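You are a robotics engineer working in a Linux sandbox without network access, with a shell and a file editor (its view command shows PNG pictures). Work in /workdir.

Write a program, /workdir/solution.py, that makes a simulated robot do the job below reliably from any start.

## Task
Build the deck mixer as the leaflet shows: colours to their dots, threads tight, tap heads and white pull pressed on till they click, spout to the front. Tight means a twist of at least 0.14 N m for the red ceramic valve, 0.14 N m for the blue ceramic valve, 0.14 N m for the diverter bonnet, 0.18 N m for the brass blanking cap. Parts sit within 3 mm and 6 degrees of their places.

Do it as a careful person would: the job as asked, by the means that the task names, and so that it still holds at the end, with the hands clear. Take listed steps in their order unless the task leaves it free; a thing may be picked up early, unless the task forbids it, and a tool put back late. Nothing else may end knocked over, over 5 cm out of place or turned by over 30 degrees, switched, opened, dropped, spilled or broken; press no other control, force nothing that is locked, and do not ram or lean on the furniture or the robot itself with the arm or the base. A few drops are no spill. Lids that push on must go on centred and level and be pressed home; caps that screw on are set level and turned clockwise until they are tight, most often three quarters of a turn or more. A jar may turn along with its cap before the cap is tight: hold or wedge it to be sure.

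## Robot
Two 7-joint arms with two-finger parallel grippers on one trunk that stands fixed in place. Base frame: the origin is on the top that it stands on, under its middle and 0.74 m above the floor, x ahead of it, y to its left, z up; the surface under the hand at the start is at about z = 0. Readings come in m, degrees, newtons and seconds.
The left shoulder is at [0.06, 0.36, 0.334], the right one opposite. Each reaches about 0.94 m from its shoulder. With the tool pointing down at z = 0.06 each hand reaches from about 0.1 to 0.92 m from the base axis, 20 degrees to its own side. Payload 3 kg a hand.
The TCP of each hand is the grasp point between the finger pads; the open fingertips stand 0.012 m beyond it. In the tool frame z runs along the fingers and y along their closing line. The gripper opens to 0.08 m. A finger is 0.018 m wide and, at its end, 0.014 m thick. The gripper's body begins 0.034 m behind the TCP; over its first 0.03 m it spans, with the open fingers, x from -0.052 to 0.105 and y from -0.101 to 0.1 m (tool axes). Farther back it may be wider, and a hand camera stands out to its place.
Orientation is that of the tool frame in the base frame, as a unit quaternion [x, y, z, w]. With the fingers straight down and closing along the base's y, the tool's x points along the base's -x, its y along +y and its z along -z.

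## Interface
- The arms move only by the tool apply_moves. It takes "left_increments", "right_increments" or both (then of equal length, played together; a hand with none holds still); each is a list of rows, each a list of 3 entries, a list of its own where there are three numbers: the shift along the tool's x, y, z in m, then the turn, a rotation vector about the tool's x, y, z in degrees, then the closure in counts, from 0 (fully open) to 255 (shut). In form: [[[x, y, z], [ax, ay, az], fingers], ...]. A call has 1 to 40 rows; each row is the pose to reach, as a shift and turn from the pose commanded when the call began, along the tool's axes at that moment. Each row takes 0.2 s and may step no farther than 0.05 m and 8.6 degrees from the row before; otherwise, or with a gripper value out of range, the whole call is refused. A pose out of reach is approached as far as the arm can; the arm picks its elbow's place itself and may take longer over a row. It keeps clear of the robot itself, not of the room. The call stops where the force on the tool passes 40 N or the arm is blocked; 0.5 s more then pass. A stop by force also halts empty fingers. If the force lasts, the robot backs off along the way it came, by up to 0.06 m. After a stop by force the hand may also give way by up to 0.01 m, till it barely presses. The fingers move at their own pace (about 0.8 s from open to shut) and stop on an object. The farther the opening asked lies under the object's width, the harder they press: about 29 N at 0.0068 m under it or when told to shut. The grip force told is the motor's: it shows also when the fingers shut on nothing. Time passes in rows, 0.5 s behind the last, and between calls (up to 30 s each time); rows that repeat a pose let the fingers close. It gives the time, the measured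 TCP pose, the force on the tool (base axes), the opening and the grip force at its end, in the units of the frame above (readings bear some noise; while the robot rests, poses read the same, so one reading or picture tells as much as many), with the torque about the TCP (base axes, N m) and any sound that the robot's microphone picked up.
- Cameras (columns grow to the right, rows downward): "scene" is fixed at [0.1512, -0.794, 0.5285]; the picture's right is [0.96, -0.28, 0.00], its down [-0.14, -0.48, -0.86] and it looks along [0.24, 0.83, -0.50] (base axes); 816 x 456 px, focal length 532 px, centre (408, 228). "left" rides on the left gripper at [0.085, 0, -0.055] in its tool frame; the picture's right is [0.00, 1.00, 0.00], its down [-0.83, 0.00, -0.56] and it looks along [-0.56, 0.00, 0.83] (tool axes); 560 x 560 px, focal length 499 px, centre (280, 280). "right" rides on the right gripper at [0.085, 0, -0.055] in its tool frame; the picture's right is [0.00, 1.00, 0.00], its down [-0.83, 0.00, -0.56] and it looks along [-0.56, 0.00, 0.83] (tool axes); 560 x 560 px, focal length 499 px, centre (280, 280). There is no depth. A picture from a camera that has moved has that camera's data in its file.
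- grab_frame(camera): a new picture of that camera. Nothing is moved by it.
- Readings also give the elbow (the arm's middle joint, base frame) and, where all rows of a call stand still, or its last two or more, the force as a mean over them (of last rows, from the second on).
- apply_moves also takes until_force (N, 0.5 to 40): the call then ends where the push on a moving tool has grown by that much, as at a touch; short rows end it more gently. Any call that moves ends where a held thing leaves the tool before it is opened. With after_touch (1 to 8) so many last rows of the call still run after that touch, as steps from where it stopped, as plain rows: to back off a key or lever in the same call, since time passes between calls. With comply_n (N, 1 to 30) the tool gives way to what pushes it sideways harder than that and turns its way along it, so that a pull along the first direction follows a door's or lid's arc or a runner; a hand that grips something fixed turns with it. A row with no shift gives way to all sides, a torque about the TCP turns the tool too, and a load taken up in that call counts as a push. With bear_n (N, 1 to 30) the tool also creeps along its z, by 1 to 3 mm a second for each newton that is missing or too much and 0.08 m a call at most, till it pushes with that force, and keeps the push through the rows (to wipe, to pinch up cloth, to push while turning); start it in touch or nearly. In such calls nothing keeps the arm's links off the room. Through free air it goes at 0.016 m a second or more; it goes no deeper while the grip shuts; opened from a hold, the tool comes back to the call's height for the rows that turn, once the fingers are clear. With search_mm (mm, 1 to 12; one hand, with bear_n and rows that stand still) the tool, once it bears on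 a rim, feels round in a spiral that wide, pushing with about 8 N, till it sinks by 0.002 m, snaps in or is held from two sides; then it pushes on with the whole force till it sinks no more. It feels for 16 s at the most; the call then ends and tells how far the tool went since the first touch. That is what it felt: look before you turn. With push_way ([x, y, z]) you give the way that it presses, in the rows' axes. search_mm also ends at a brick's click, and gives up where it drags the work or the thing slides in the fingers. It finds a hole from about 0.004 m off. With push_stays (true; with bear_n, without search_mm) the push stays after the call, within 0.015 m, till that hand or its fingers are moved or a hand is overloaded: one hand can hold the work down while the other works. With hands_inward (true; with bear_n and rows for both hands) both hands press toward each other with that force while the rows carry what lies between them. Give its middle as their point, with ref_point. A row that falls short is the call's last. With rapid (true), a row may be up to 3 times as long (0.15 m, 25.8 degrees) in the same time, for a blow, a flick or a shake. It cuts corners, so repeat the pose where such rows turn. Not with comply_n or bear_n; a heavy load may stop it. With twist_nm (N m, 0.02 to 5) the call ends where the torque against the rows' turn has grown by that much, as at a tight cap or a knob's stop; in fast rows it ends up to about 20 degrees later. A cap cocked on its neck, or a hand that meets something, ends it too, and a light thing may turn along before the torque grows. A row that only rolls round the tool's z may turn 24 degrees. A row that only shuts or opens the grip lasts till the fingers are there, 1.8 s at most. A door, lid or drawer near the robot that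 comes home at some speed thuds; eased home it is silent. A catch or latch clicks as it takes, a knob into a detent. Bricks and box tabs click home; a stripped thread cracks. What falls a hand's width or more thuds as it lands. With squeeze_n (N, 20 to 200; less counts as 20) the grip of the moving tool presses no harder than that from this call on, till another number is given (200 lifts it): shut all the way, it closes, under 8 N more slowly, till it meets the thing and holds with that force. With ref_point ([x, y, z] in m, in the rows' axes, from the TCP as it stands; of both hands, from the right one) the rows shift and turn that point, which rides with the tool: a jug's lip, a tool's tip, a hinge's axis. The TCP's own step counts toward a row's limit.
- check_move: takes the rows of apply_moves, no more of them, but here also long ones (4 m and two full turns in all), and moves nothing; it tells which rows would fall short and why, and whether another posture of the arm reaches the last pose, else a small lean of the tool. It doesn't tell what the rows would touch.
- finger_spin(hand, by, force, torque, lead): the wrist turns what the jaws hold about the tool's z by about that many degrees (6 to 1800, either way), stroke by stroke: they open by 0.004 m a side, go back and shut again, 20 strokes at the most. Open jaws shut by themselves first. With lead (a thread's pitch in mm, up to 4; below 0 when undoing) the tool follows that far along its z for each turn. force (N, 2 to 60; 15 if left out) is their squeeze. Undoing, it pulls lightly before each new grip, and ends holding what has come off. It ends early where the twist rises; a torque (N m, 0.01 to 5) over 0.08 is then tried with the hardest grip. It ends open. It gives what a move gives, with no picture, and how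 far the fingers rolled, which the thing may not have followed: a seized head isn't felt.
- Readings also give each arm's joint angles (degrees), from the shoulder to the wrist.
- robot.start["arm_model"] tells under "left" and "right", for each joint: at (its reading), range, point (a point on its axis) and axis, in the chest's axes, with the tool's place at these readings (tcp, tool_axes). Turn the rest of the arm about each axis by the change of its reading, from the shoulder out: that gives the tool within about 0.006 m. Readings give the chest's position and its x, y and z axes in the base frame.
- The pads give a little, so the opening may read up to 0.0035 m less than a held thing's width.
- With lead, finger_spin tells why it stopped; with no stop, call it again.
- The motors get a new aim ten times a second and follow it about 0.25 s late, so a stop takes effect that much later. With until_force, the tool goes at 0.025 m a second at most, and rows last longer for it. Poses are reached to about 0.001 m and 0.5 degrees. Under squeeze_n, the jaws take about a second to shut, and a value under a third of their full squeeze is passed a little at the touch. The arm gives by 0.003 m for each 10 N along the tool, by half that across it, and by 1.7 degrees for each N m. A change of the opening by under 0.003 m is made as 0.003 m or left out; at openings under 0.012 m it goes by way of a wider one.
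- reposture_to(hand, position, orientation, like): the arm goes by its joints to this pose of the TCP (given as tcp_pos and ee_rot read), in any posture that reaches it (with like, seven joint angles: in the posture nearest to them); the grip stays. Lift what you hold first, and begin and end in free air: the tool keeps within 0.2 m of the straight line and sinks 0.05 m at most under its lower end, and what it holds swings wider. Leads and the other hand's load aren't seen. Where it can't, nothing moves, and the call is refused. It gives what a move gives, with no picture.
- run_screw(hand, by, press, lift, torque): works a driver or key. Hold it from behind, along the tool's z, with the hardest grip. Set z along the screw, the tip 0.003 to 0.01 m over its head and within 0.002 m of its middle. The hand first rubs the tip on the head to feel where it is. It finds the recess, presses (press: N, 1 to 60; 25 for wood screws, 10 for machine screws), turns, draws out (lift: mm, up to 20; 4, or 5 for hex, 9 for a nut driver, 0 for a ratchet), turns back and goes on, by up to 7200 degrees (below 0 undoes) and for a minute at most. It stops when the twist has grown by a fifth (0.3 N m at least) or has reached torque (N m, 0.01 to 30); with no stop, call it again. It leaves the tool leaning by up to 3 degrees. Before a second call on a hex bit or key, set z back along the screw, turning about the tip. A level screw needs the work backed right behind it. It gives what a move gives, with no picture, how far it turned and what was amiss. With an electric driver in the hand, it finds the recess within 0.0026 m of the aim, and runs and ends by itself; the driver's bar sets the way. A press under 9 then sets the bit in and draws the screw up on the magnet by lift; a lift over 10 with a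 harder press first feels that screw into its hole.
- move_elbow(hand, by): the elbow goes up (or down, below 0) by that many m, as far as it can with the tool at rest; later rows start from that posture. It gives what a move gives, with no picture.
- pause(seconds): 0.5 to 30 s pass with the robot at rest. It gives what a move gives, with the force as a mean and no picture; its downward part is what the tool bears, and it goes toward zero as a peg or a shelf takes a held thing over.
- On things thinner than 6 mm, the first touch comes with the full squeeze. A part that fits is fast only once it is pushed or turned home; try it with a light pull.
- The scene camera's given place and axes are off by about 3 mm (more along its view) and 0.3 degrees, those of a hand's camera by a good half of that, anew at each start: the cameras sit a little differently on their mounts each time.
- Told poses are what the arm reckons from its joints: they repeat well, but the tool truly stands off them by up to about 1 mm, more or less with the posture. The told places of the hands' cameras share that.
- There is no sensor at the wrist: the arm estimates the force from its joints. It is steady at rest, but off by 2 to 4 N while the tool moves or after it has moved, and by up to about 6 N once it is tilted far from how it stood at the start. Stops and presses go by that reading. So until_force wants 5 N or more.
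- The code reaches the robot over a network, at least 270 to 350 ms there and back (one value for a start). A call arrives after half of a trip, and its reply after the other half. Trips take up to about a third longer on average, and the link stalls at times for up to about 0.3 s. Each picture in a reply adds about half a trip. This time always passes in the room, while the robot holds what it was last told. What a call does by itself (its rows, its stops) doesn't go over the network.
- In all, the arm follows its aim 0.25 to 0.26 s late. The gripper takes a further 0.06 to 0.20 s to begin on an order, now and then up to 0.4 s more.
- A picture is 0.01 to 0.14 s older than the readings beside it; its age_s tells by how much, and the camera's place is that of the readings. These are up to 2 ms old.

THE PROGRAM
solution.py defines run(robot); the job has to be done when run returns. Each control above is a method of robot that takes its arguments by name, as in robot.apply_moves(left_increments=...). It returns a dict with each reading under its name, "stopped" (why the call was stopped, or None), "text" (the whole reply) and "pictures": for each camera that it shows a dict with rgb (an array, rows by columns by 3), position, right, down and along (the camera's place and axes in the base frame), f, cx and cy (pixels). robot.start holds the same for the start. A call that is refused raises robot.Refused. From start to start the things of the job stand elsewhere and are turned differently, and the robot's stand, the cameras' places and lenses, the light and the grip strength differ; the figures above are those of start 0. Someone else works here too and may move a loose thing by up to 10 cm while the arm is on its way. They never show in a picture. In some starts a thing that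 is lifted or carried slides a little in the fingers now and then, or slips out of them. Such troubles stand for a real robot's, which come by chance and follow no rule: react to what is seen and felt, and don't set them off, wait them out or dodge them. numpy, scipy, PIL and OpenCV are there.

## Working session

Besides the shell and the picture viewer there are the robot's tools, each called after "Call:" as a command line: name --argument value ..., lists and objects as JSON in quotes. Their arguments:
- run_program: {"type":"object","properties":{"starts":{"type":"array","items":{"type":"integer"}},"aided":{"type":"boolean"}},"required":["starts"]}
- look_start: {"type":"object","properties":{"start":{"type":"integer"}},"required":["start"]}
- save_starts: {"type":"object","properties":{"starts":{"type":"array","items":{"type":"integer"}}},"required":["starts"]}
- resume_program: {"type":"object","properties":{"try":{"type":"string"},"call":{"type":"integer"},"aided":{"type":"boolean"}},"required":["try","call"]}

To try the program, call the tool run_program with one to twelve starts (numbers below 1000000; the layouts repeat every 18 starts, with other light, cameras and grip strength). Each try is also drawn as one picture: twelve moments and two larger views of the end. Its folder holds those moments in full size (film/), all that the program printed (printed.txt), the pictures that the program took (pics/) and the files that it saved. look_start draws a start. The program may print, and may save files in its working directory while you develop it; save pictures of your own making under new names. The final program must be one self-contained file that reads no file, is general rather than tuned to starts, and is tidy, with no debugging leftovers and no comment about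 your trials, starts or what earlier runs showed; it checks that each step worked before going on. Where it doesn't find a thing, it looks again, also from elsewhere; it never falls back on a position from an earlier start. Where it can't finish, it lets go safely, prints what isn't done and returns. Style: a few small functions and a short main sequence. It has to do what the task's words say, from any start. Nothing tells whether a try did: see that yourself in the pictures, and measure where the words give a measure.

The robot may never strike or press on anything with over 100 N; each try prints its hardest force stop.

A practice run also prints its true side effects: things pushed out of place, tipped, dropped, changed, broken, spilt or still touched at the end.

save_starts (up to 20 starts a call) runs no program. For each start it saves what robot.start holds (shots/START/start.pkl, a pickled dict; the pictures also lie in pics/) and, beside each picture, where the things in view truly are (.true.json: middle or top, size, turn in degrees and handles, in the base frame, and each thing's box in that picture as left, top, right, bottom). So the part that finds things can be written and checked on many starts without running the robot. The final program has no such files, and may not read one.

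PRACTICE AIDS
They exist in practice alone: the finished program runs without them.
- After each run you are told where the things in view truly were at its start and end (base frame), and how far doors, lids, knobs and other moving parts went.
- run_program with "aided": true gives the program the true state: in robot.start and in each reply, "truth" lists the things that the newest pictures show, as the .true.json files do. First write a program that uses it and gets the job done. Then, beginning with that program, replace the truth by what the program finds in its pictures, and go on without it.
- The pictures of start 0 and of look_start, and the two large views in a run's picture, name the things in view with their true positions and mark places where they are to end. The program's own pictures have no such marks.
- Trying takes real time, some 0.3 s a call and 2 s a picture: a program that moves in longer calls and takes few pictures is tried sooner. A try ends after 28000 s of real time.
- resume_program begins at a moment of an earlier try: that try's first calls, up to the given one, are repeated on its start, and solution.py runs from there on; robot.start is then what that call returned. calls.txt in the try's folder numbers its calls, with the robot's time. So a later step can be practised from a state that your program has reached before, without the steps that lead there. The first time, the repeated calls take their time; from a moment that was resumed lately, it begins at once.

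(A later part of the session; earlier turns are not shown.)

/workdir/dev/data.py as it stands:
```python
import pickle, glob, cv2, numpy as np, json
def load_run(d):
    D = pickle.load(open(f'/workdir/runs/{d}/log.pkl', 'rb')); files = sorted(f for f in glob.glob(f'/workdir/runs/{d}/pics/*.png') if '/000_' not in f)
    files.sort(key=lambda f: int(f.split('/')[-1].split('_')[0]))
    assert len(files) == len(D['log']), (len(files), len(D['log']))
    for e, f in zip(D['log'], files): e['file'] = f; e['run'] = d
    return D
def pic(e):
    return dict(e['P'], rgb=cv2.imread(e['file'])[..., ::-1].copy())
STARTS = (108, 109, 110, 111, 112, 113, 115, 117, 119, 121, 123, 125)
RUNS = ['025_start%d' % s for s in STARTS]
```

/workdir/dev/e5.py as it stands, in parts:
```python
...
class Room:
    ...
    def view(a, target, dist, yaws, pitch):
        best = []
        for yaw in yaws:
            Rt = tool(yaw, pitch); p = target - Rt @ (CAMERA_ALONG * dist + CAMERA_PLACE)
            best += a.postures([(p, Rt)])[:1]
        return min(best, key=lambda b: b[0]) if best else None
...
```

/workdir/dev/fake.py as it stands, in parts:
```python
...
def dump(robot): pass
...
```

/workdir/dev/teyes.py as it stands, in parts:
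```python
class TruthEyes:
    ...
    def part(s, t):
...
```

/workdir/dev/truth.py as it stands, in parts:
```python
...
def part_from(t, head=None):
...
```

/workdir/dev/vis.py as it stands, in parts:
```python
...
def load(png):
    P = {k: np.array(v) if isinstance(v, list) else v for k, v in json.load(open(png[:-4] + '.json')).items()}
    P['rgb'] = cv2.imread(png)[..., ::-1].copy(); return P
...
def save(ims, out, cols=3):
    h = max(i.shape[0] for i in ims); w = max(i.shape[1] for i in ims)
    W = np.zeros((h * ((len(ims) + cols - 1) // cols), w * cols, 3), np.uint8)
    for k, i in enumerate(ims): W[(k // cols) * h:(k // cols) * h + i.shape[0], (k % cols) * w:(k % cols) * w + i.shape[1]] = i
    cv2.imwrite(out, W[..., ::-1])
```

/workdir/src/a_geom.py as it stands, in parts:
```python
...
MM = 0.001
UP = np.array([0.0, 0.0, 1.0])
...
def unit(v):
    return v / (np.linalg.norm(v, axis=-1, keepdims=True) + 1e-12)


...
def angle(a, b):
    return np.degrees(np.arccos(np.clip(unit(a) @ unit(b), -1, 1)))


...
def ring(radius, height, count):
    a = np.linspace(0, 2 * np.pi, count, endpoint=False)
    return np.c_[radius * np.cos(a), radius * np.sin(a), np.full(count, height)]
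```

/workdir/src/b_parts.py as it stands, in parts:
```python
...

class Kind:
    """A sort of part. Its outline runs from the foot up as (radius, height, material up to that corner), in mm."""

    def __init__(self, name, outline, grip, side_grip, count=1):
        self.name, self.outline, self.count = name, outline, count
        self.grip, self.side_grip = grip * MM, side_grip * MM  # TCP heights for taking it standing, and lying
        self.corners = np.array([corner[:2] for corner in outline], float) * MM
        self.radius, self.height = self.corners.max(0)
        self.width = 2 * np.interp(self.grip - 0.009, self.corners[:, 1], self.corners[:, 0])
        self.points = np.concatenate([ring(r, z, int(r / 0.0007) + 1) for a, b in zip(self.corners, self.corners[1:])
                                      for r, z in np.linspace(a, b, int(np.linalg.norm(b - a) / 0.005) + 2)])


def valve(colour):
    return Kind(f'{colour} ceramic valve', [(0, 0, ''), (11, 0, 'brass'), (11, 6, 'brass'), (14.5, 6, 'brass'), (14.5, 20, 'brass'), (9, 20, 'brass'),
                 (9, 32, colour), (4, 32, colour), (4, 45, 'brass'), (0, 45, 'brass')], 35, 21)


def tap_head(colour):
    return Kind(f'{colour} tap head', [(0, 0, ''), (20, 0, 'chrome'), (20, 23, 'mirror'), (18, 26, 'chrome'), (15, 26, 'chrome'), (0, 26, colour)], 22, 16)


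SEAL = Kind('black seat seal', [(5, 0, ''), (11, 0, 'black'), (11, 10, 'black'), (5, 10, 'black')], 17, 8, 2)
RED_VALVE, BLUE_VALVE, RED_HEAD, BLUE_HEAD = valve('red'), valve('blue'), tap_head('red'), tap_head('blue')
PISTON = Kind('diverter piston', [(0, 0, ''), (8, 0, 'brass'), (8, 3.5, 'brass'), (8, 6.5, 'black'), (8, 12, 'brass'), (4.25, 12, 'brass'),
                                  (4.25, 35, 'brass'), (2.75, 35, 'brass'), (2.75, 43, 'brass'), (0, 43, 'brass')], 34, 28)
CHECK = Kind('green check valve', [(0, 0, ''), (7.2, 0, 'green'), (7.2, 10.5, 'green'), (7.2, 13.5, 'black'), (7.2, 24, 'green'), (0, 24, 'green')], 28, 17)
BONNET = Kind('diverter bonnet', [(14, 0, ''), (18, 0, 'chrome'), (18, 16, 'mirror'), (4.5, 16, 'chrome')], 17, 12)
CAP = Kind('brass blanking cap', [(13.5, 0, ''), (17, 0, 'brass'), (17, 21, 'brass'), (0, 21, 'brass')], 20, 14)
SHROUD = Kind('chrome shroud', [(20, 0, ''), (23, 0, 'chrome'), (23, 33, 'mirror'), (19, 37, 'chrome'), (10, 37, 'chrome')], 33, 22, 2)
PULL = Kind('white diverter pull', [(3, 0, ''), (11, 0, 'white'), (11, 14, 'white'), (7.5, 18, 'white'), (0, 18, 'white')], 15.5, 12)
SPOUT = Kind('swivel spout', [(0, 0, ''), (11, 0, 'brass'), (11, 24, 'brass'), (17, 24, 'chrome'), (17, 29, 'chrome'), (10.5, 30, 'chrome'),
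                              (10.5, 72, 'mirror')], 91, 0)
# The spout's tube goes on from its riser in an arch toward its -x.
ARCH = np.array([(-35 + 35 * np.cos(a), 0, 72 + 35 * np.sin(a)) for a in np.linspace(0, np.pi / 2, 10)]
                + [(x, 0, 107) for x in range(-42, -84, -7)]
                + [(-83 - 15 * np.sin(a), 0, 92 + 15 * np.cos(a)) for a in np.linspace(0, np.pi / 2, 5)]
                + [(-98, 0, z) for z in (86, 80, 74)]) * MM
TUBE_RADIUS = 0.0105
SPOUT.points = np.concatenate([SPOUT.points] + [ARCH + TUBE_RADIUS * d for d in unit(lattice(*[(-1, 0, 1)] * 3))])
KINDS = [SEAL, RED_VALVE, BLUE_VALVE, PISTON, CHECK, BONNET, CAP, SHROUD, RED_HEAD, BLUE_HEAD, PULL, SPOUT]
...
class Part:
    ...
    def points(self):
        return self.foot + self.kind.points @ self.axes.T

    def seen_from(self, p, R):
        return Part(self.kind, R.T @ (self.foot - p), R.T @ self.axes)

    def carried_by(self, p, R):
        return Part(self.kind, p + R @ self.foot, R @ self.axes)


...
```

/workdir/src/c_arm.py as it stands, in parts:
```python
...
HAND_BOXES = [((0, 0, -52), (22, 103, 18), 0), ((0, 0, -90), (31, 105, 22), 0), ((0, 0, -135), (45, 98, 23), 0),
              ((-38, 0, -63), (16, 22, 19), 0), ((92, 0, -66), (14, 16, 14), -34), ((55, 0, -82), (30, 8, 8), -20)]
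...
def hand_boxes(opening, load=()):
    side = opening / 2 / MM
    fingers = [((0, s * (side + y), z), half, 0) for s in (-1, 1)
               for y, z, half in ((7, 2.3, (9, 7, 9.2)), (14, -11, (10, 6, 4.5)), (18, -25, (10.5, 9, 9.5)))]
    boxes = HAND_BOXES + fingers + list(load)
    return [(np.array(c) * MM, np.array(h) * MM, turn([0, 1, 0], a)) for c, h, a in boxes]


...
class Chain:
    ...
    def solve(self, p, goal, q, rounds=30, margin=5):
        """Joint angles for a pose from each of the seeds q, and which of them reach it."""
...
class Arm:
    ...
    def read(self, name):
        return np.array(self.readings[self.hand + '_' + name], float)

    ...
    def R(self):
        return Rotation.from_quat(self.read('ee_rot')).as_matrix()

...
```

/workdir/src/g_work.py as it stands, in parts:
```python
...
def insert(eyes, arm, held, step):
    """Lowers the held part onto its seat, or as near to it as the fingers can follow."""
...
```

View /tmp/a.png

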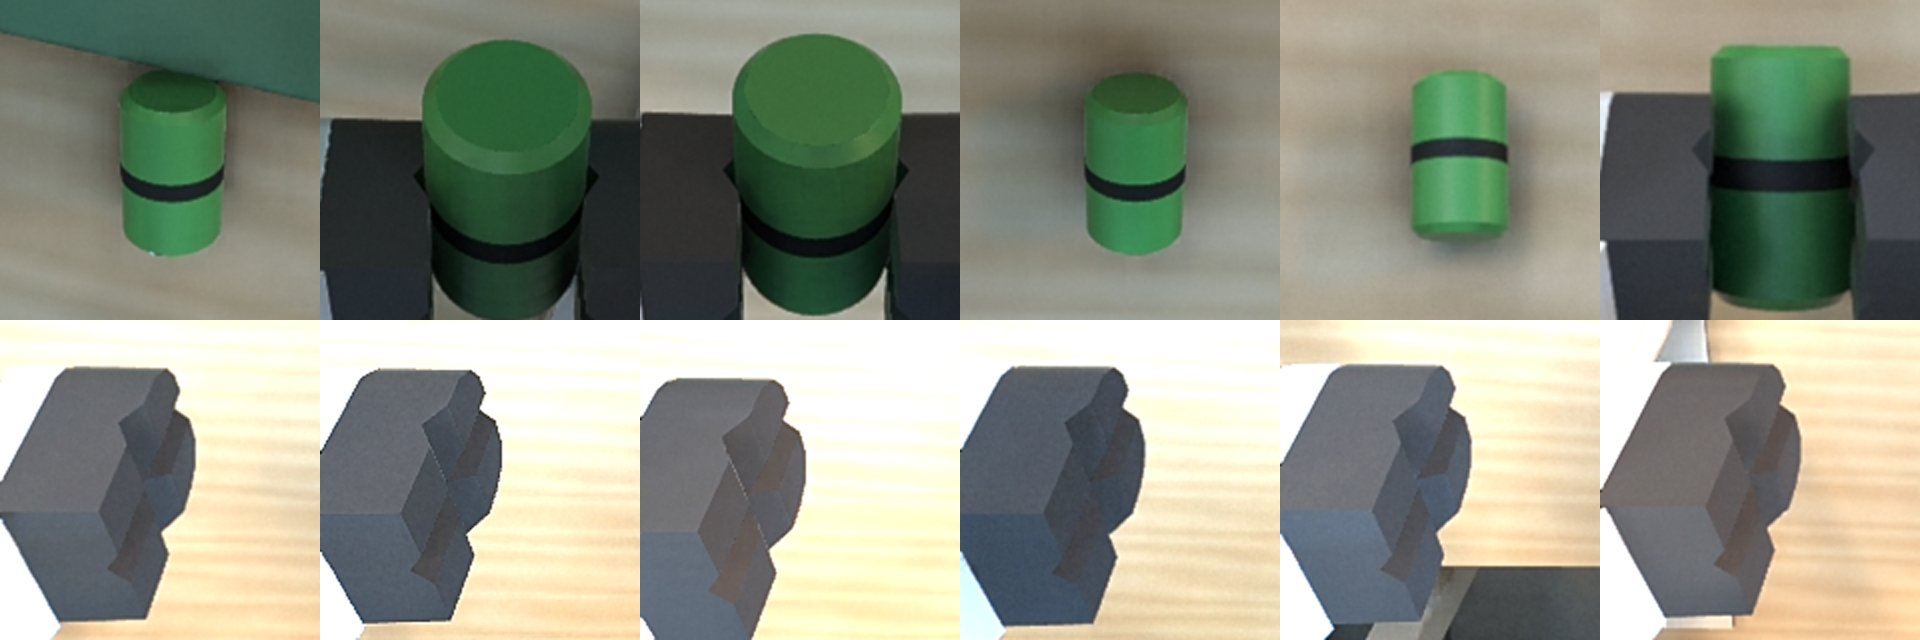

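```bash
cd /workdir; cat > src/d_view.py <<'E'


# ------------------------------------------------------------------ pictures

class View:
    """A picture of a hand's camera. Its colours are kept as logarithms, so that light and cast merely shift them."""

    def __init__(self, picture, arm):
        self.p, self.R, self.opening = arm.p, arm.R, arm.opening
        self.eye = np.array(picture['position']) + arm.R @ arm.camera_shift
        self.axes = unit(np.array([picture['right'], picture['down'], picture['along']]))
        self.f, self.centre = picture['f'], np.array([picture['cx'], picture['cy']]) - 0.5
        self.rgb = cv2.GaussianBlur(picture['rgb'].astype(np.float32), (0, 0), 0.8)
        self.size = np.array(self.rgb.shape[1::-1])
        self.tone = np.log(self.rgb + 30)

    def project(self, points):
        local = (points - self.eye) @ self.axes.T
        return self.centre + self.f * local[..., :2] / np.maximum(local[..., 2:], 0.01)

    def at(self, image, pixels):
        """The image's values at pixels given as (rows, columns, 2)."""
        return cv2.remap(image, np.float32(pixels), None, cv2.INTER_LINEAR, borderMode=cv2.BORDER_REPLICATE)

    def sees(self, points, things=()):
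        """Which points are in the picture, and hidden neither by the things nor by the fingers."""
        pixels = self.project(points)
        seen = ((pixels > 3) & (pixels < self.size - 4)).all(1)
        start, toward = (points - self.p) @ self.R, (self.eye - points) @ self.R
        for centre, half, axes in hand_boxes(self.opening)[len(HAND_BOXES):]:
            low, high = np.sort([(centre + side * (half + 0.0008) - start) / toward for side in (-1, 1)], 0)
            seen &= (low.max(1) > high.min(1)) | (high.min(1) < 0)
        for thing in things:
            seen[seen] = ~thing.hides(points[seen], self.eye)
        return seen


def snap(view, points, tangents, pivot, axes, spread, reach):
    """Moves an edge model onto the picture's edges.

    The model may shift along the axes and turn about them through the pivot, by about spread (mm and degrees);
    no point goes farther than reach (mm). Returns the shift, the rotation and the share of the edges that were met.
    """
    pixels = view.project(points)
    along = unit(view.project(points + 1e-4 * tangents) - pixels)
    across = along[:, ::-1] * [1, -1]
    motions = [np.tile(a * MM, (len(points), 1)) for a in axes.T] + [np.cross(a, points - pivot) * np.radians(1) for a in axes.T]
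    rates = np.array([((view.project(points + 0.01 * m) - pixels) * across).sum(1) * 100 for m in motions])
    span = int(reach * MM * view.f / np.linalg.norm(pivot - view.eye)) + 4
    strips = pixels[:, None] + np.arange(-span, span + 0.1, 0.5)[:, None] * across[:, None]
    tones = sum(view.at(view.tone, strips + k * along[:, None]) for k in (-1.5, 0, 1.5)) / 3
    contrast = np.linalg.norm(tones[:, 2:] - tones[:, :-2], axis=2)
    contrast /= 0.03 + cv2.dilate(contrast, np.ones((1, 17)))
    contrast -= cv2.blur(contrast, (25, 1), borderType=cv2.BORDER_REFLECT)
    random, spread = np.random.default_rng(0), np.array(spread, float)
    best, scatter = np.zeros(6), np.diag(spread)
    for blur in np.geomspace(max(span / 4, 1), 0.6, 7):
        table = cv2.GaussianBlur(contrast, (0, 0), blur, sigmaY=1e-3) * (1 + blur / 8)
        trials = np.r_[[best], best + random.normal(size=(700, 6)) @ scatter]
        columns = 2 * (trials @ rates + span) - 1
        met = cv2.remap(table, np.float32(columns), np.float32(np.arange(len(points)) + 0 * columns), cv2.INTER_LINEAR).mean(1)
        order = np.argsort(0.012 * np.log1p((trials / (spread + 1e-9)) ** 2).sum(1) - met)
        elite = trials[order[:25]] - trials[order[0]]
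        best, scatter = trials[order[0]], np.linalg.qr(elite / 4.2, 'r')
    return axes @ best[:3] * MM, Rotation.from_rotvec(axes @ best[3:], degrees=True).as_matrix(), met[order[0]]
E
cat > dev/v0.py <<'E'
import sys; sys.path.insert(0, '/workdir/dev')
for f in ('src/a_geom.py','src/b_parts.py','src/c_arm.py','src/d_view.py','dev/truth.py'): exec(open('/workdir/' + f).read())
from data import *; import vis
np.set_printoptions(precision=2, suppress=True, linewidth=200)
class A:
    def __init__(s, e, shift=np.zeros(3), cast=None): s.p, s.R, s.opening, s.camera_shift, s.cast = e['p'], e['R'], e['opening'], shift, cast
def overlay(view, pts, centre=None, half=90, scale=2, gain=1.0, col=(255, 0, 255)):
    px = view.project(pts); c = (px.max(0) + px.min(0)) / 2 if centre is None else centre
    M = np.array([[scale, 0, (half - c[0]) * scale], [0, scale, (half - c[1]) * scale]], float)
    im = cv2.warpAffine(np.clip(255 * (view.rgb / 255) ** gain, 0, 255).astype(np.uint8), M, (int(2 * half * scale),) * 2, flags=cv2.INTER_CUBIC)
    for u, v in px @ M[:, :2].T + M[:, 2]: cv2.circle(im, (int(u * 16), int(v * 16)), 10, col, -1, cv2.LINE_AA, 4)
    return im
E
cat > dev/v1.py <<'E'
exec(open('/workdir/dev/v0.py').read())
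Ds = [load_run(r) for r in RUNS]
e = Ds[0]['log'][0]; v = View(pic(e), A(e)); print(e['opening'])
px = np.array([(165,369),(178,385),(172,408),(192,420),(196,465),(178,512),(155,532),(169,554),(146,619)]) / 2 + [0, 240] - 0.25
px[:,1] = px[:,1] + 0
ray = np.c_[(px - v.centre) / v.f, np.ones(len(px))] @ v.axes @ v.R; eye = (v.eye - v.p) @ v.R
prof = (eye + ray * ((-0.04 - eye[1]) / ray[:, 1:2]))[:, [0, 2]] / MM
def model(prof, opening):
    pts, tan = [], []
    for s in (-1, 1):
        line = np.c_[prof[:, 0], np.zeros(len(prof)), prof[:, 1]]; line = np.r_[[line[0] + [0, 9, 0]], line, [line[-1] + [0, 8, 0]]]
        line = (line * MM + [0, opening / 2, 0]) * [1, s, 1]
        for a, b in zip(line, line[1:]):
            k = np.linspace(0.15, 0.85, int(np.linalg.norm(b - a) / 0.0006))[:, None]; pts.append(a + k * (b - a)); tan.append(unit(b - a) + 0 * k)
    return np.concatenate(pts), np.concatenate(tan)
for it in range(3):
    res = []; ims = []
    for D in Ds:
        for es in (D['log'][0:6], D['log'][6:12]):
            out = []
            for e in es:
                v = View(pic(e), A(e)); P, T = model(prof, e['opening']); P = v.p + P @ v.R.T; T = T @ v.R.T; tot = 0
                for sp, re in ((1.5, 4), (0.4, 1)):
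                    d, _, q = snap(v, P + tot, T, v.p, v.R, [sp] * 3 + [0] * 3, re); tot = tot + d
                out.append(np.r_[v.R.T @ tot / MM, q])
            out = np.array(out); res.append(np.median(out, 0))
            if it == 2: print(res[-1], out.std(0))
            if len(ims) < 3: ims += [overlay(v, (P + tot)[k], half=80, scale=3, gain=0.6) for k in (slice(0, len(P) // 2), slice(len(P) // 2, None))]
    m = np.mean(res, 0); print('mean', m, 'sd', np.std(res, 0)); prof += m[[0, 2]]
print(prof.round(1).tolist()); vis.save(ims, '/tmp/a.png', 4)
E
timeout 500 python3 dev/v1.py
```

```text
0.0799
mean [1.84 0.79 0.07 0.43] sd [1.26 1.04 1.54 0.1 ]
mean [0.15 0.83 0.16 0.45] sd [1.21 1.03 1.65 0.06]
[-0.82  0.46 -1.11  0.44] [0.06 0.16 0.28 0.03]
[-0.05  1.02 -0.16  0.47] [0.2  0.24 0.09 0.01]
[-1.26  0.59 -0.93  0.43] [0.17 0.26 0.17 0.04]
[1.14 1.4  0.54 0.48] [0.12 0.2  0.21 0.02]
[-1.94  0.47 -1.88  0.23] [1.13 0.45 1.1  0.07]
[ 1.57 -0.71 -0.94  0.46] [0.16 0.19 0.18 0.01]
[ 0.55  0.87 -2.46  0.44] [0.22 0.22 0.22 0.04]
[-0.07  1.18  2.38  0.47] [0.15 0.17 0.24 0.03]
[ 1.07  1.34 -1.1   0.47] [0.13 0.22 0.19 0.03]
[ 0.13 -1.59  2.18  0.49] [0.26 0.24 0.15 0.02]
[-0.43  0.84 -0.21  0.51] [0.12 0.17 0.18 0.02]
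[-1.15  2.28  1.2   0.51] [0.26 0.2  0.18 0.02]
[ 1.62  2.4  -1.88  0.41] [0.85 0.37 0.51 0.08]
[-1.92  2.15  1.92  0.49] [0.23 0.15 0.18 0.03]
[-1.97 -0.46  1.83  0.46] [0.19 0.22 0.24 0.04]
[-0.61  0.48  2.34  0.46] [0.31 0.29 0.28 0.02]
[-0.7   0.87 -1.18  0.44] [0.13 0.12 0.22 0.02]
[ 0.06  0.33 -2.37  0.47] [0.2  0.14 0.16 0.03]
[0.76 0.32 2.93 0.46] [0.15 0.21 0.21 0.03]
[-0.41 -0.78  0.83  0.49] [0.22 0.14 0.18 0.04]
[2.41 1.74 0.43 0.47] [0.23 0.11 0.24 0.03]
[0.72 0.57 0.91 0.48] [0.19 0.08 0.12 0.01]
[ 1.08  2.6  -1.3   0.47] [0.11 0.03 0.26 0.05]
[ 1.1   1.43 -2.82  0.36] [0.74 0.38 0.7  0.08]
mean [ 0.04  0.82 -0.04  0.45] sd [1.18 1.02 1.7  0.06]
[[7.2, 10.8], [3.1, 12.2], [2.5, 9.8], [-3.2, 12.6], [-8.2, 10.6], [-7.7, 4.8], [-3.9, 0.2], [-9.0, 1.0], [-8.8, -5.6]]
```

View /tmp/a.png

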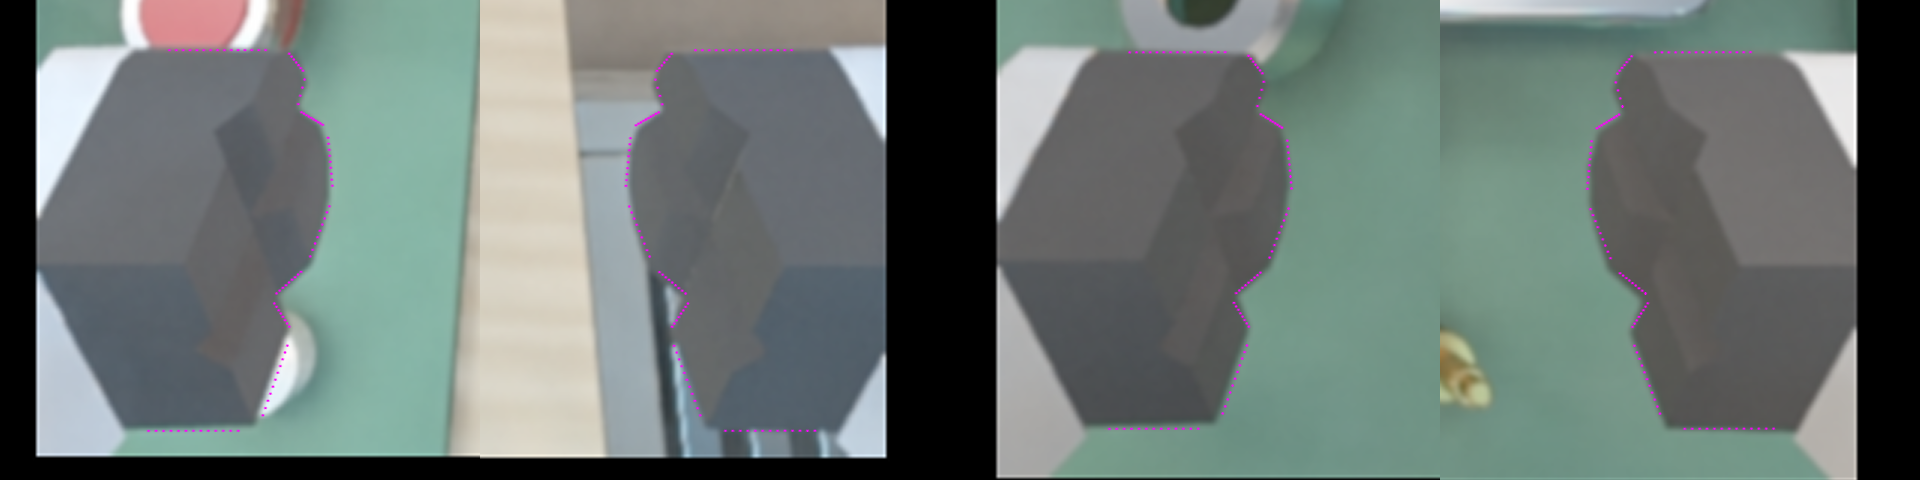

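```bash
cd /workdir; python3 - <<'E'
p='src/d_view.py'; s=open(p).read()
s=s[:s.index("    span = int(reach")]+'''    rates, span = rates * np.array(spread)[:, None], int(reach * MM * view.f / np.linalg.norm(pivot - view.eye)) + 6
    strips = pixels[:, None] + np.arange(-span, span + 0.1, 0.5)[:, None] * across[:, None]
    tones = sum(view.at(view.tone, strips + k * along[:, None]) for k in (-1.5, 0, 1.5)) / 3
    contrast = np.linalg.norm(tones[:, 3:] - tones[:, :-3], axis=2)
    peaks = (contrast >= cv2.dilate(contrast, np.ones((1, 5)))) * contrast ** 2 / (contrast ** 2 + 0.05 ** 2)
    trials = np.random.default_rng(0).normal(size=(80, 6)) * np.linspace(0, 1.6, 80)[:, None]
    rows, pairs = np.tile(np.float32(np.arange(len(points))), (80, 1)), (rates[:, None] * rates).reshape(36, -1)
    for width in np.geomspace(max(span / 7, 1.2), 0.9, 5):
        gaps = (np.arange(peaks.shape[1])[:, None] - np.arange(peaks.shape[1])) / 2
        kernel = np.exp(-0.5 * (gaps / width) ** 2)
        table = np.float32(np.dstack([peaks @ kernel, peaks @ (kernel * gaps)]))
        for _ in range(4):
            columns = np.float32(2 * (trials @ rates + span) - 1.5)
            met, pull = cv2.remap(table, columns, rows, cv2.INTER_LINEAR).transpose(2, 0, 1) / len(points)
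            stiffness = 2 * CAUTION * width ** 2 / (1 + trials ** 2)
            normal = (met @ pairs.T).reshape(-1, 6, 6) + stiffness[:, None] * np.eye(6)
            trials += 1.3 * np.linalg.solve(normal, (pull @ rates.T - stiffness * trials)[..., None])[..., 0]
    best = np.argmax(met.sum(1) - CAUTION * np.log1p(trials ** 2).sum(1))
    shift, spin = (trials[best] * spread).reshape(2, 3) @ axes.T
    return shift * MM, Rotation.from_rotvec(spin, degrees=True).as_matrix(), met[best].sum()
'''
s=s.replace("\nclass View:","\nCAUTION = 0.012  # how dearly an edge fit pays for straying from what was expected\n\n\nclass View:")
open(p,'w').write(s)
p='dev/v1.py'; s=open(p).read()
s=s.replace("def model(","prof = np.array([[7.2, 10.8], [3.1, 12.2], [2.5, 9.8], [-3.2, 12.6], [-8.2, 10.6], [-7.7, 4.8], [-3.9, 0.2], [-9.0, 1.0], [-8.8, -5.6]])\ndef model(")
s=s.replace("for it in range(3):","""def resid(v, P, T):
    px = v.project(P); al = unit(v.project(P + 1e-4 * T) - px); ac = al[:, ::-1] * [1, -1]; s = np.arange(-3, 3.01, .25)
    t = v.at(v.tone, px[:, None] + s[:, None] * ac[:, None]); c = np.linalg.norm(t[:, 4:] - t[:, :-4], axis=2); return s[2:-2][c.argmax(1)], ac, px
for it in range(3):
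    RS = []""").replace("                out.append(np.r_","                RS.append((v, tot) + resid(v, P + tot, T))\n                out.append(np.r_")
s=s.replace("prof += m[[0, 2]]","""prof += m[[0, 2]]
    if it < 2:
        from scipy.optimize import least_squares
        P0, T0 = model(prof - m[[0, 2]], 0.08); r = np.median([x[2] for x in RS if len(x[2]) == len(P0)], 0); v, tot, _, ac, px = RS[0]; base = prof - m[[0, 2]]
        counts = None
        def pts(pr):
            out = []
            for sg in (-1, 1):
                def mk(pr):
                    line = np.c_[pr[:, 0], np.zeros(len(pr)), pr[:, 1]]; line = np.r_[[line[0] + [0, 9, 0]], line, [line[-1] + [0, 8, 0]]]; return (line * MM + [0, 0.04, 0]) * [1, sg, 1]
                l0, l1 = mk(base), mk(pr)
                for a0, b0, a, b in zip(l0, l0[1:], l1, l1[1:]): out.append(a + np.linspace(0.15, 0.85, int(np.linalg.norm(b0 - a0) / 0.0006))[:, None] * (b - a))
            return v.project(v.p + np.concatenate(out) @ v.R.T + tot)
        p0 = pts(base); sol = least_squares(lambda d: np.r_[((pts(base + d.reshape(-1, 2)) - p0) * ac).sum(1) - r, d * 1.0], np.zeros(base.size)).x; prof += sol.reshape(-1, 2); print('resid', r.std())""")
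open(p,'w').write(s)
E
time timeout 500 python3 dev/v1.py
```

```text
0.0799
mean [ 0.17  0.8  -0.13  0.66] sd [1.16 1.11 1.88 0.03]
resid 0.8208555356494177
mean [ 0.02  0.79 -0.02  0.86] sd [1.17 1.1  1.89 0.04]
resid 0.23431877435858844
[-0.99  0.43 -0.95  0.83] [0.04 0.16 0.27 0.01]
[-0.3   0.98 -0.04  0.84] [0.18 0.23 0.09 0.02]
[-1.52  0.63 -0.76  0.84] [0.17 0.24 0.17 0.05]
[0.93 1.36 0.69 0.87] [0.08 0.22 0.22 0.03]
[ 0.68 -0.94 -3.79  0.75] [1.17 0.62 0.72 0.11]
[ 1.4  -0.65 -0.81  0.9 ] [0.14 0.21 0.18 0.01]
[ 0.36  0.91 -2.32  0.85] [0.22 0.23 0.23 0.07]
[-0.37  1.17  2.57  0.92] [0.12 0.18 0.25 0.02]
[ 0.92  1.38 -0.99  0.87] [0.12 0.19 0.2  0.05]
[-0.06 -1.58  2.34  0.9 ] [0.23 0.22 0.17 0.02]
[-0.57  0.82 -0.08  0.89] [0.09 0.18 0.16 0.02]
[-1.37  2.27  1.32  0.9 ] [0.2  0.21 0.19 0.02]
[ 1.51  2.66 -1.87  0.9 ] [0.1  0.25 0.21 0.02]
[-2.18  2.11  2.1   0.88] [0.18 0.16 0.2  0.04]
[-2.15 -0.48  1.98  0.86] [0.19 0.21 0.24 0.05]
[-0.86  0.47  2.51  0.87] [0.29 0.28 0.29 0.03]
[-0.8   0.83 -1.02  0.78] [0.14 0.13 0.23 0.05]
[-0.07  0.34 -2.24  0.87] [0.18 0.14 0.15 0.05]
[0.54 0.34 3.1  0.9 ] [0.13 0.21 0.2  0.03]
[-0.61 -0.8   1.    0.9 ] [0.21 0.14 0.22 0.03]
[2.32 1.71 0.53 0.9 ] [0.23 0.13 0.24 0.02]
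[0.54 0.57 1.04 0.91] [0.2  0.09 0.12 0.01]
[ 0.97  2.58 -1.17  0.85] [0.12 0.04 0.3  0.09]
[ 1.64  1.8  -3.18  0.8 ] [0.2  0.15 0.15 0.04]
mean [-0.    0.79 -0.    0.87] sd [1.17 1.1  1.88 0.04]
[[6.7, 11.2], [2.9, 11.9], [2.4, 9.7], [-2.8, 12.1], [-7.5, 10.3], [-8.5, 5.5], [-4.8, 0.8], [-8.4, 0.7], [-8.2, -5.8]]
real	0m20.245s
user	0m27.018s
sys	0m2.231s
```

```bash
cd /workdir; python3 - <<'E'
p='src/b_parts.py'; s=open(p).read()
old=s[s.index("class Kind:"):s.index("def valve(")]
new='''class Kind:
    """A sort of part, round about its z. Its outline runs in mm from the foot outward, up and inward again.

    Each corner is (radius, height, the material that leads up to it). A '~' marks a face whose edges are vague.
    """

    def __init__(self, name, outline, grip=0, side_grip=0, count=1):
        self.name, self.count = name, count
        self.grip, self.side_grip = grip * MM, side_grip * MM  # TCP heights for taking it standing, and lying
        self.corners = np.array([corner[:2] for corner in outline], float) * MM
        self.faces = [(a, b, corner[2]) for a, b, corner in zip(self.corners, self.corners[1:], outline[1:])]
        self.radius, self.height = self.corners.max(0)
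        self.section = np.zeros((600, 200), np.uint8)  # the solid, by height and radius, in steps of GRAIN
        cv2.fillPoly(self.section, [np.int32(np.round(self.corners / GRAIN)) + [0, 1]], 1)
        self.section = cv2.erode(self.section, np.ones((5, 5)))
        self.points = np.concatenate([ring(r, z, int(r / 0.0007) + 1) for a, b, _ in self.faces
                                      for r, z in np.linspace(a, b, int(np.linalg.norm(b - a) / 0.005) + 2)])
        self.width = 2 * max(a[0] for a, b, _ in self.faces if b[1] > max(a[1], self.grip - 0.008))
        self.skin, self.normals, self.materials = self.cover()

    def cover(self, count=400):
        """Points spread evenly over the surface, with their normals and materials."""
        areas = [np.pi * (a[0] + b[0]) * np.linalg.norm(b - a) for a, b, _ in self.faces]
        self.patch = sum(areas) / count
        skin, normals, materials = [], [], []
        for (a, b, material), n in zip(self.faces, np.int32(np.array(areas) / self.patch + 0.5)):
            share, round_it = (np.arange(n) + 0.5) / n, 2.4 * np.arange(n)
            r, out = np.sqrt(a[0] ** 2 + share * (b[0] ** 2 - a[0] ** 2)), np.c_[np.cos(round_it), np.sin(round_it)]
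            skin.append(np.c_[r[:, None] * out, a[1] + share * (b[1] - a[1])])
            normals.append(unit(np.c_[(b[1] - a[1]) * out, np.full(n, a[0] - b[0])]))
            materials += [material.strip('~')] * n
        return np.concatenate(skin), np.concatenate(normals), np.array(materials)

    def edges(self, eye):
        """Points on the rims and on the sides' outlines as seen from the eye, and the edges' directions there."""
        points, tangents = [], []
        for (a, b, material), following in zip(self.faces, self.faces[1:] + self.faces[:1]):
            if b[0] > 0 and '~' not in material + following[2]:
                points.append(ring(*b, int(b[0] / 0.00022)))
                tangents.append(unit(np.cross(UP, points[-1])))
            if a[0] == b[0] < np.hypot(*eye[:2]) and b[1] > a[1] and '~' not in material:
                for side in (-1, 1):
                    bearing = np.arctan2(eye[1], eye[0]) + side * np.arccos(a[0] / np.hypot(*eye[:2]))
                    step = 0.0014 / max(np.sin(np.radians(angle(eye, UP))), 0.1)
                    points.append(np.array([(a[0] * np.cos(bearing), a[0] * np.sin(bearing), z)
                                            for z in np.arange(a[1] + step / 2, b[1], step)]).reshape(-1, 3))
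                    tangents.append(UP + 0 * points[-1])
        return np.concatenate(points), np.concatenate(tangents)

    def hides(self, points, eye):
        """Which of the points this solid hides from the eye."""
        toward, middle = unit(eye - points), UP * self.height / 2
        size = np.hypot(self.radius, self.height / 2)
        reach = np.maximum(((middle - points) * toward).sum(1)[:, None] + np.linspace(-size, size, 48), 0.0008)
        way = points[:, None] + reach[..., None] * toward[:, None]
        return self.section[np.clip(way[..., 2] / GRAIN + 1.5, 0, 599).astype(int),
                            np.clip(np.hypot(way[..., 0], way[..., 1]) / GRAIN + 0.5, 0, 199).astype(int)].any(1)


'''
s=s.replace(old,"GRAIN = 0.00015\n\n\n"+new)
old=s[s.index("def valve("):s.index("# The spout's tube")]
new='''def valve(colour):
    return Kind(f'{colour} ceramic valve', [
        (0, 0), (11, 0, 'brass'), (11, 6, 'brass'), (14.5, 6, 'brass'), (14.5, 20, 'brass~'), (9, 20, 'brass'),
        (9, 32, colour), (4, 32, colour), (4, 45, 'brass'), (0, 45, 'brass')], 35, 21)


def tap_head(colour):
    return Kind(f'{colour} tap head', [
        (0, 12), (4, 12, 'black'), (4, 0, 'black'), (20, 0, 'chrome'), (20, 9, 'mirror~'), (20, 15, colour), (20, 23, 'mirror~'),
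        (18, 25, 'chrome'), (15, 25, 'chrome'), (15, 26, colour), (0, 26, colour)], 22, 16)


SEAL = Kind('black seat seal', [(5, 0), (11, 0, 'black'), (11, 10, 'black'), (5, 10, 'black'), (5, 0, 'black')], 17, 8, 2)
RED_VALVE, BLUE_VALVE, RED_HEAD, BLUE_HEAD = valve('red'), valve('blue'), tap_head('red'), tap_head('blue')
PISTON = Kind('diverter piston', [
    (0, 0), (8, 0, 'brass'), (8, 3.5, 'brass'), (8, 6.5, 'black'), (8, 12, 'brass'), (4.25, 12, 'brass'),
    (4.25, 35, 'brass'), (2.75, 35, 'brass'), (2.75, 43, 'brass'), (0, 43, 'brass')], 34, 28)
CHECK = Kind('green check valve', [
    (0, 0), (7.2, 0, 'green'), (7.2, 10.5, 'green'), (7.2, 13.5, 'black'), (7.2, 24, 'green'), (0, 24, 'green')], 28, 17)
BONNET = Kind('diverter bonnet', [(14, 0), (18, 0, 'chrome'), (18, 16, 'mirror'), (4.5, 16, 'chrome'), (4.5, 12, 'mirror'), (14, 12, 'mirror'), (14, 0, 'mirror')], 17, 12)
CAP = Kind('brass blanking cap', [(0, 18), (13.5, 18, 'brass'), (13.5, 0, 'brass'), (17, 0, 'brass'), (17, 21, 'brass'), (0, 21, 'brass')], 20, 14)
SHROUD = Kind('chrome shroud', [(20, 0), (23, 0, 'chrome'), (23, 33, 'mirror'), (19, 37, 'chrome'), (10, 37, 'chrome'), (10, 33, 'mirror'), (20, 33, 'mirror'), (20, 0, 'mirror')], 33, 22, 2)
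PULL = Kind('white diverter pull', [(0, 8), (3, 8, 'white'), (3, 0, 'white'), (11, 0, 'white'), (11, 14, 'white'), (7.5, 18, 'white'), (0, 18, 'white')], 15.5, 12)
SPOUT = Kind('swivel spout', [(0, 0), (11, 0, 'brass'), (11, 24, 'brass'), (17, 24, 'chrome'), (17, 29, 'chrome'), (10.5, 30, 'chrome'),
                              (10.5, 72, 'mirror'), (0, 72, 'mirror')], 91, 0)
'''
s=s.replace(old,new)
s=s.replace('''    def seen_from(self, p, R):''','''    def edges(self, eye):
        points, tangents = self.kind.edges((eye - self.foot) @ self.axes)
        return self.foot + points @ self.axes.T, tangents @ self.axes.T

    def hides(self, points, eye):
        return self.kind.hides((points - self.foot) @ self.axes, (eye - self.foot) @ self.axes)

    def seen_from(self, p, R):''')
open(p,'w').write(s)
p='src/d_view.py'; s=open(p).read()
s+='''

# The outline of a finger pad's face as the hand's camera sees it: the tool's x and z in mm.
PAD = np.array([(6.7, 11.2), (2.9, 11.9), (2.4, 9.7), (-2.8, 12.1), (-7.5, 10.3), (-8.5, 5.5), (-4.8, 0.8), (-8.4, 0.7),
                (-8.2, -5.8)])


def along_lines(corners, step):
    """Points along a chain of straight lines, short of its corners, and the lines' directions."""
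    shares = [np.linspace(0.12, 0.88, int(np.linalg.norm(b - a) / step) + 1)[:, None] for a, b in zip(corners, corners[1:])]
    return (np.concatenate([a + k * (b - a) for a, b, k in zip(corners, corners[1:], shares)]),
            np.concatenate([unit(b - a) + 0 * k for a, b, k in zip(corners, corners[1:], shares)]))


def camera_error(view):
    """How far the camera sits from where it is thought to, in the tool's axes; the open fingers show it."""
    face = np.insert(PAD, 1, 0, axis=1)
    points, tangents = along_lines(np.r_[[face[0] + [0, 9, 0]], face, [face[-1] + [0, 8, 0]]] * MM, 0.0007)
    points, tangents = (np.r_[v, v * [1, -1, 1]] @ view.R.T for v in (points + [0, view.opening / 2, 0], tangents))
    shift = np.zeros(3)
    for spread in (2.5, 1.5, 0.5):
        shift += snap(view, view.p + points + shift, tangents, view.p, view.R, [spread] * 3 + [0] * 3, 2.5 * spread)[0]
    return -shift @ view.R


def fit_edges(view, parts, axes, spread, others=()):
    """Moves the parts, as one, onto their edges in the picture. Returns them and the share of edges that were met."""
    for scale in (1, 0.6):
        points, tangents = (np.concatenate(v) for v in zip(*(part.edges(view.eye) for part in parts)))
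        seen = view.sees(points, list(parts) + list(others))
        if seen.sum() < 25:
            return parts, 0.0
        pivot = points[seen].mean(0)
        shift, spin, met = snap(view, points[seen], tangents[seen], pivot, axes, np.array(spread) * scale, 2.5 * scale * max(spread[:3]) + 1)
        parts = [part.carried_by(pivot + shift - spin @ pivot, spin) for part in parts]
    return parts, met
'''
open(p,'w').write(s)
E
cat >> dev/v0.py <<'E'
import os
def runs():
    Ds = [load_run(r) for r in RUNS]
    cal = pickle.load(open('/workdir/dev/cal.pkl', 'rb')) if os.path.exists('/workdir/dev/cal.pkl') else {}
    for r, D in zip(RUNS, Ds):
        for h in ('left', 'right'):
            if (r, h) not in cal:
                x = np.array([camera_error(View(pic(e), A(e))) for e in D['log'][:12] if e['hand'] == h]); cal[r, h] = np.median(x, 0); print(r, h, cal[r, h] / MM, x.std(0) / MM)
        for e in D['log']: e['shift'] = cal[r, e['hand']]
    pickle.dump(cal, open('/workdir/dev/cal.pkl', 'wb'))
    return Ds
def view_of(e): return View(pic(e), A(e, e['shift']))
def true_part(e, kind):
    T = [t for t in e['truth'] if t['name'] == kind.name and 'yaw' in t]
    return min(T, key=lambda t: np.linalg.norm(t['centre'] - e['p'] - e['R'][:, 2] * 0.02)) if T else None
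E
cat > dev/v2.py <<'E'
exec(open('/workdir/dev/v0.py').read())
Ds = runs(); ims = []
for kind, k in zip([SEAL, RED_VALVE, PISTON, CHECK, BONNET, CAP, SHROUD, BLUE_HEAD, RED_HEAD, PULL], (0, 0, 1, 0, 3, 1, 1, 0, 2, 1)):
    e = [e for e in Ds[k]['log'] if e['tag'] == 'above ' + kind.name][0]; v = view_of(e); part = part_from(true_part(e, kind))
    (part,), q = fit_edges(v, [part], v.R, (1.5, 1, 1, 1, 2, 0)); P, T = part.edges(v.eye); P = P[v.sees(P, [part])]; print(kind.name, q)
    ims.append(overlay(v, P[::2], half=min(145, max(80, kind.radius * 6200)), scale=190 / min(145, max(80, kind.radius * 6200)), gain=0.6))
vis.save(ims, '/tmp/a.png', 5)
E
time timeout 500 python3 dev/v2.py | tail -34 | cut -c1-70
```

```text
Traceback (most recent call last):
  File "/workdir/dev/v2.py", line 1, in <module>
    exec(open('/workdir/dev/v0.py').read())
    ~~~~^^^^^^^^^^^^^^^^^^^^^^^^^^^^^^^^^^^
  File "<string>", line 2, in <module>
  File "<string>", line 90, in <module>
  File "<string>", line 25, in __init__
ValueError: max() iterable argument is empty

real	0m0.354s
user	0m0.503s
sys	0m0.033s
```

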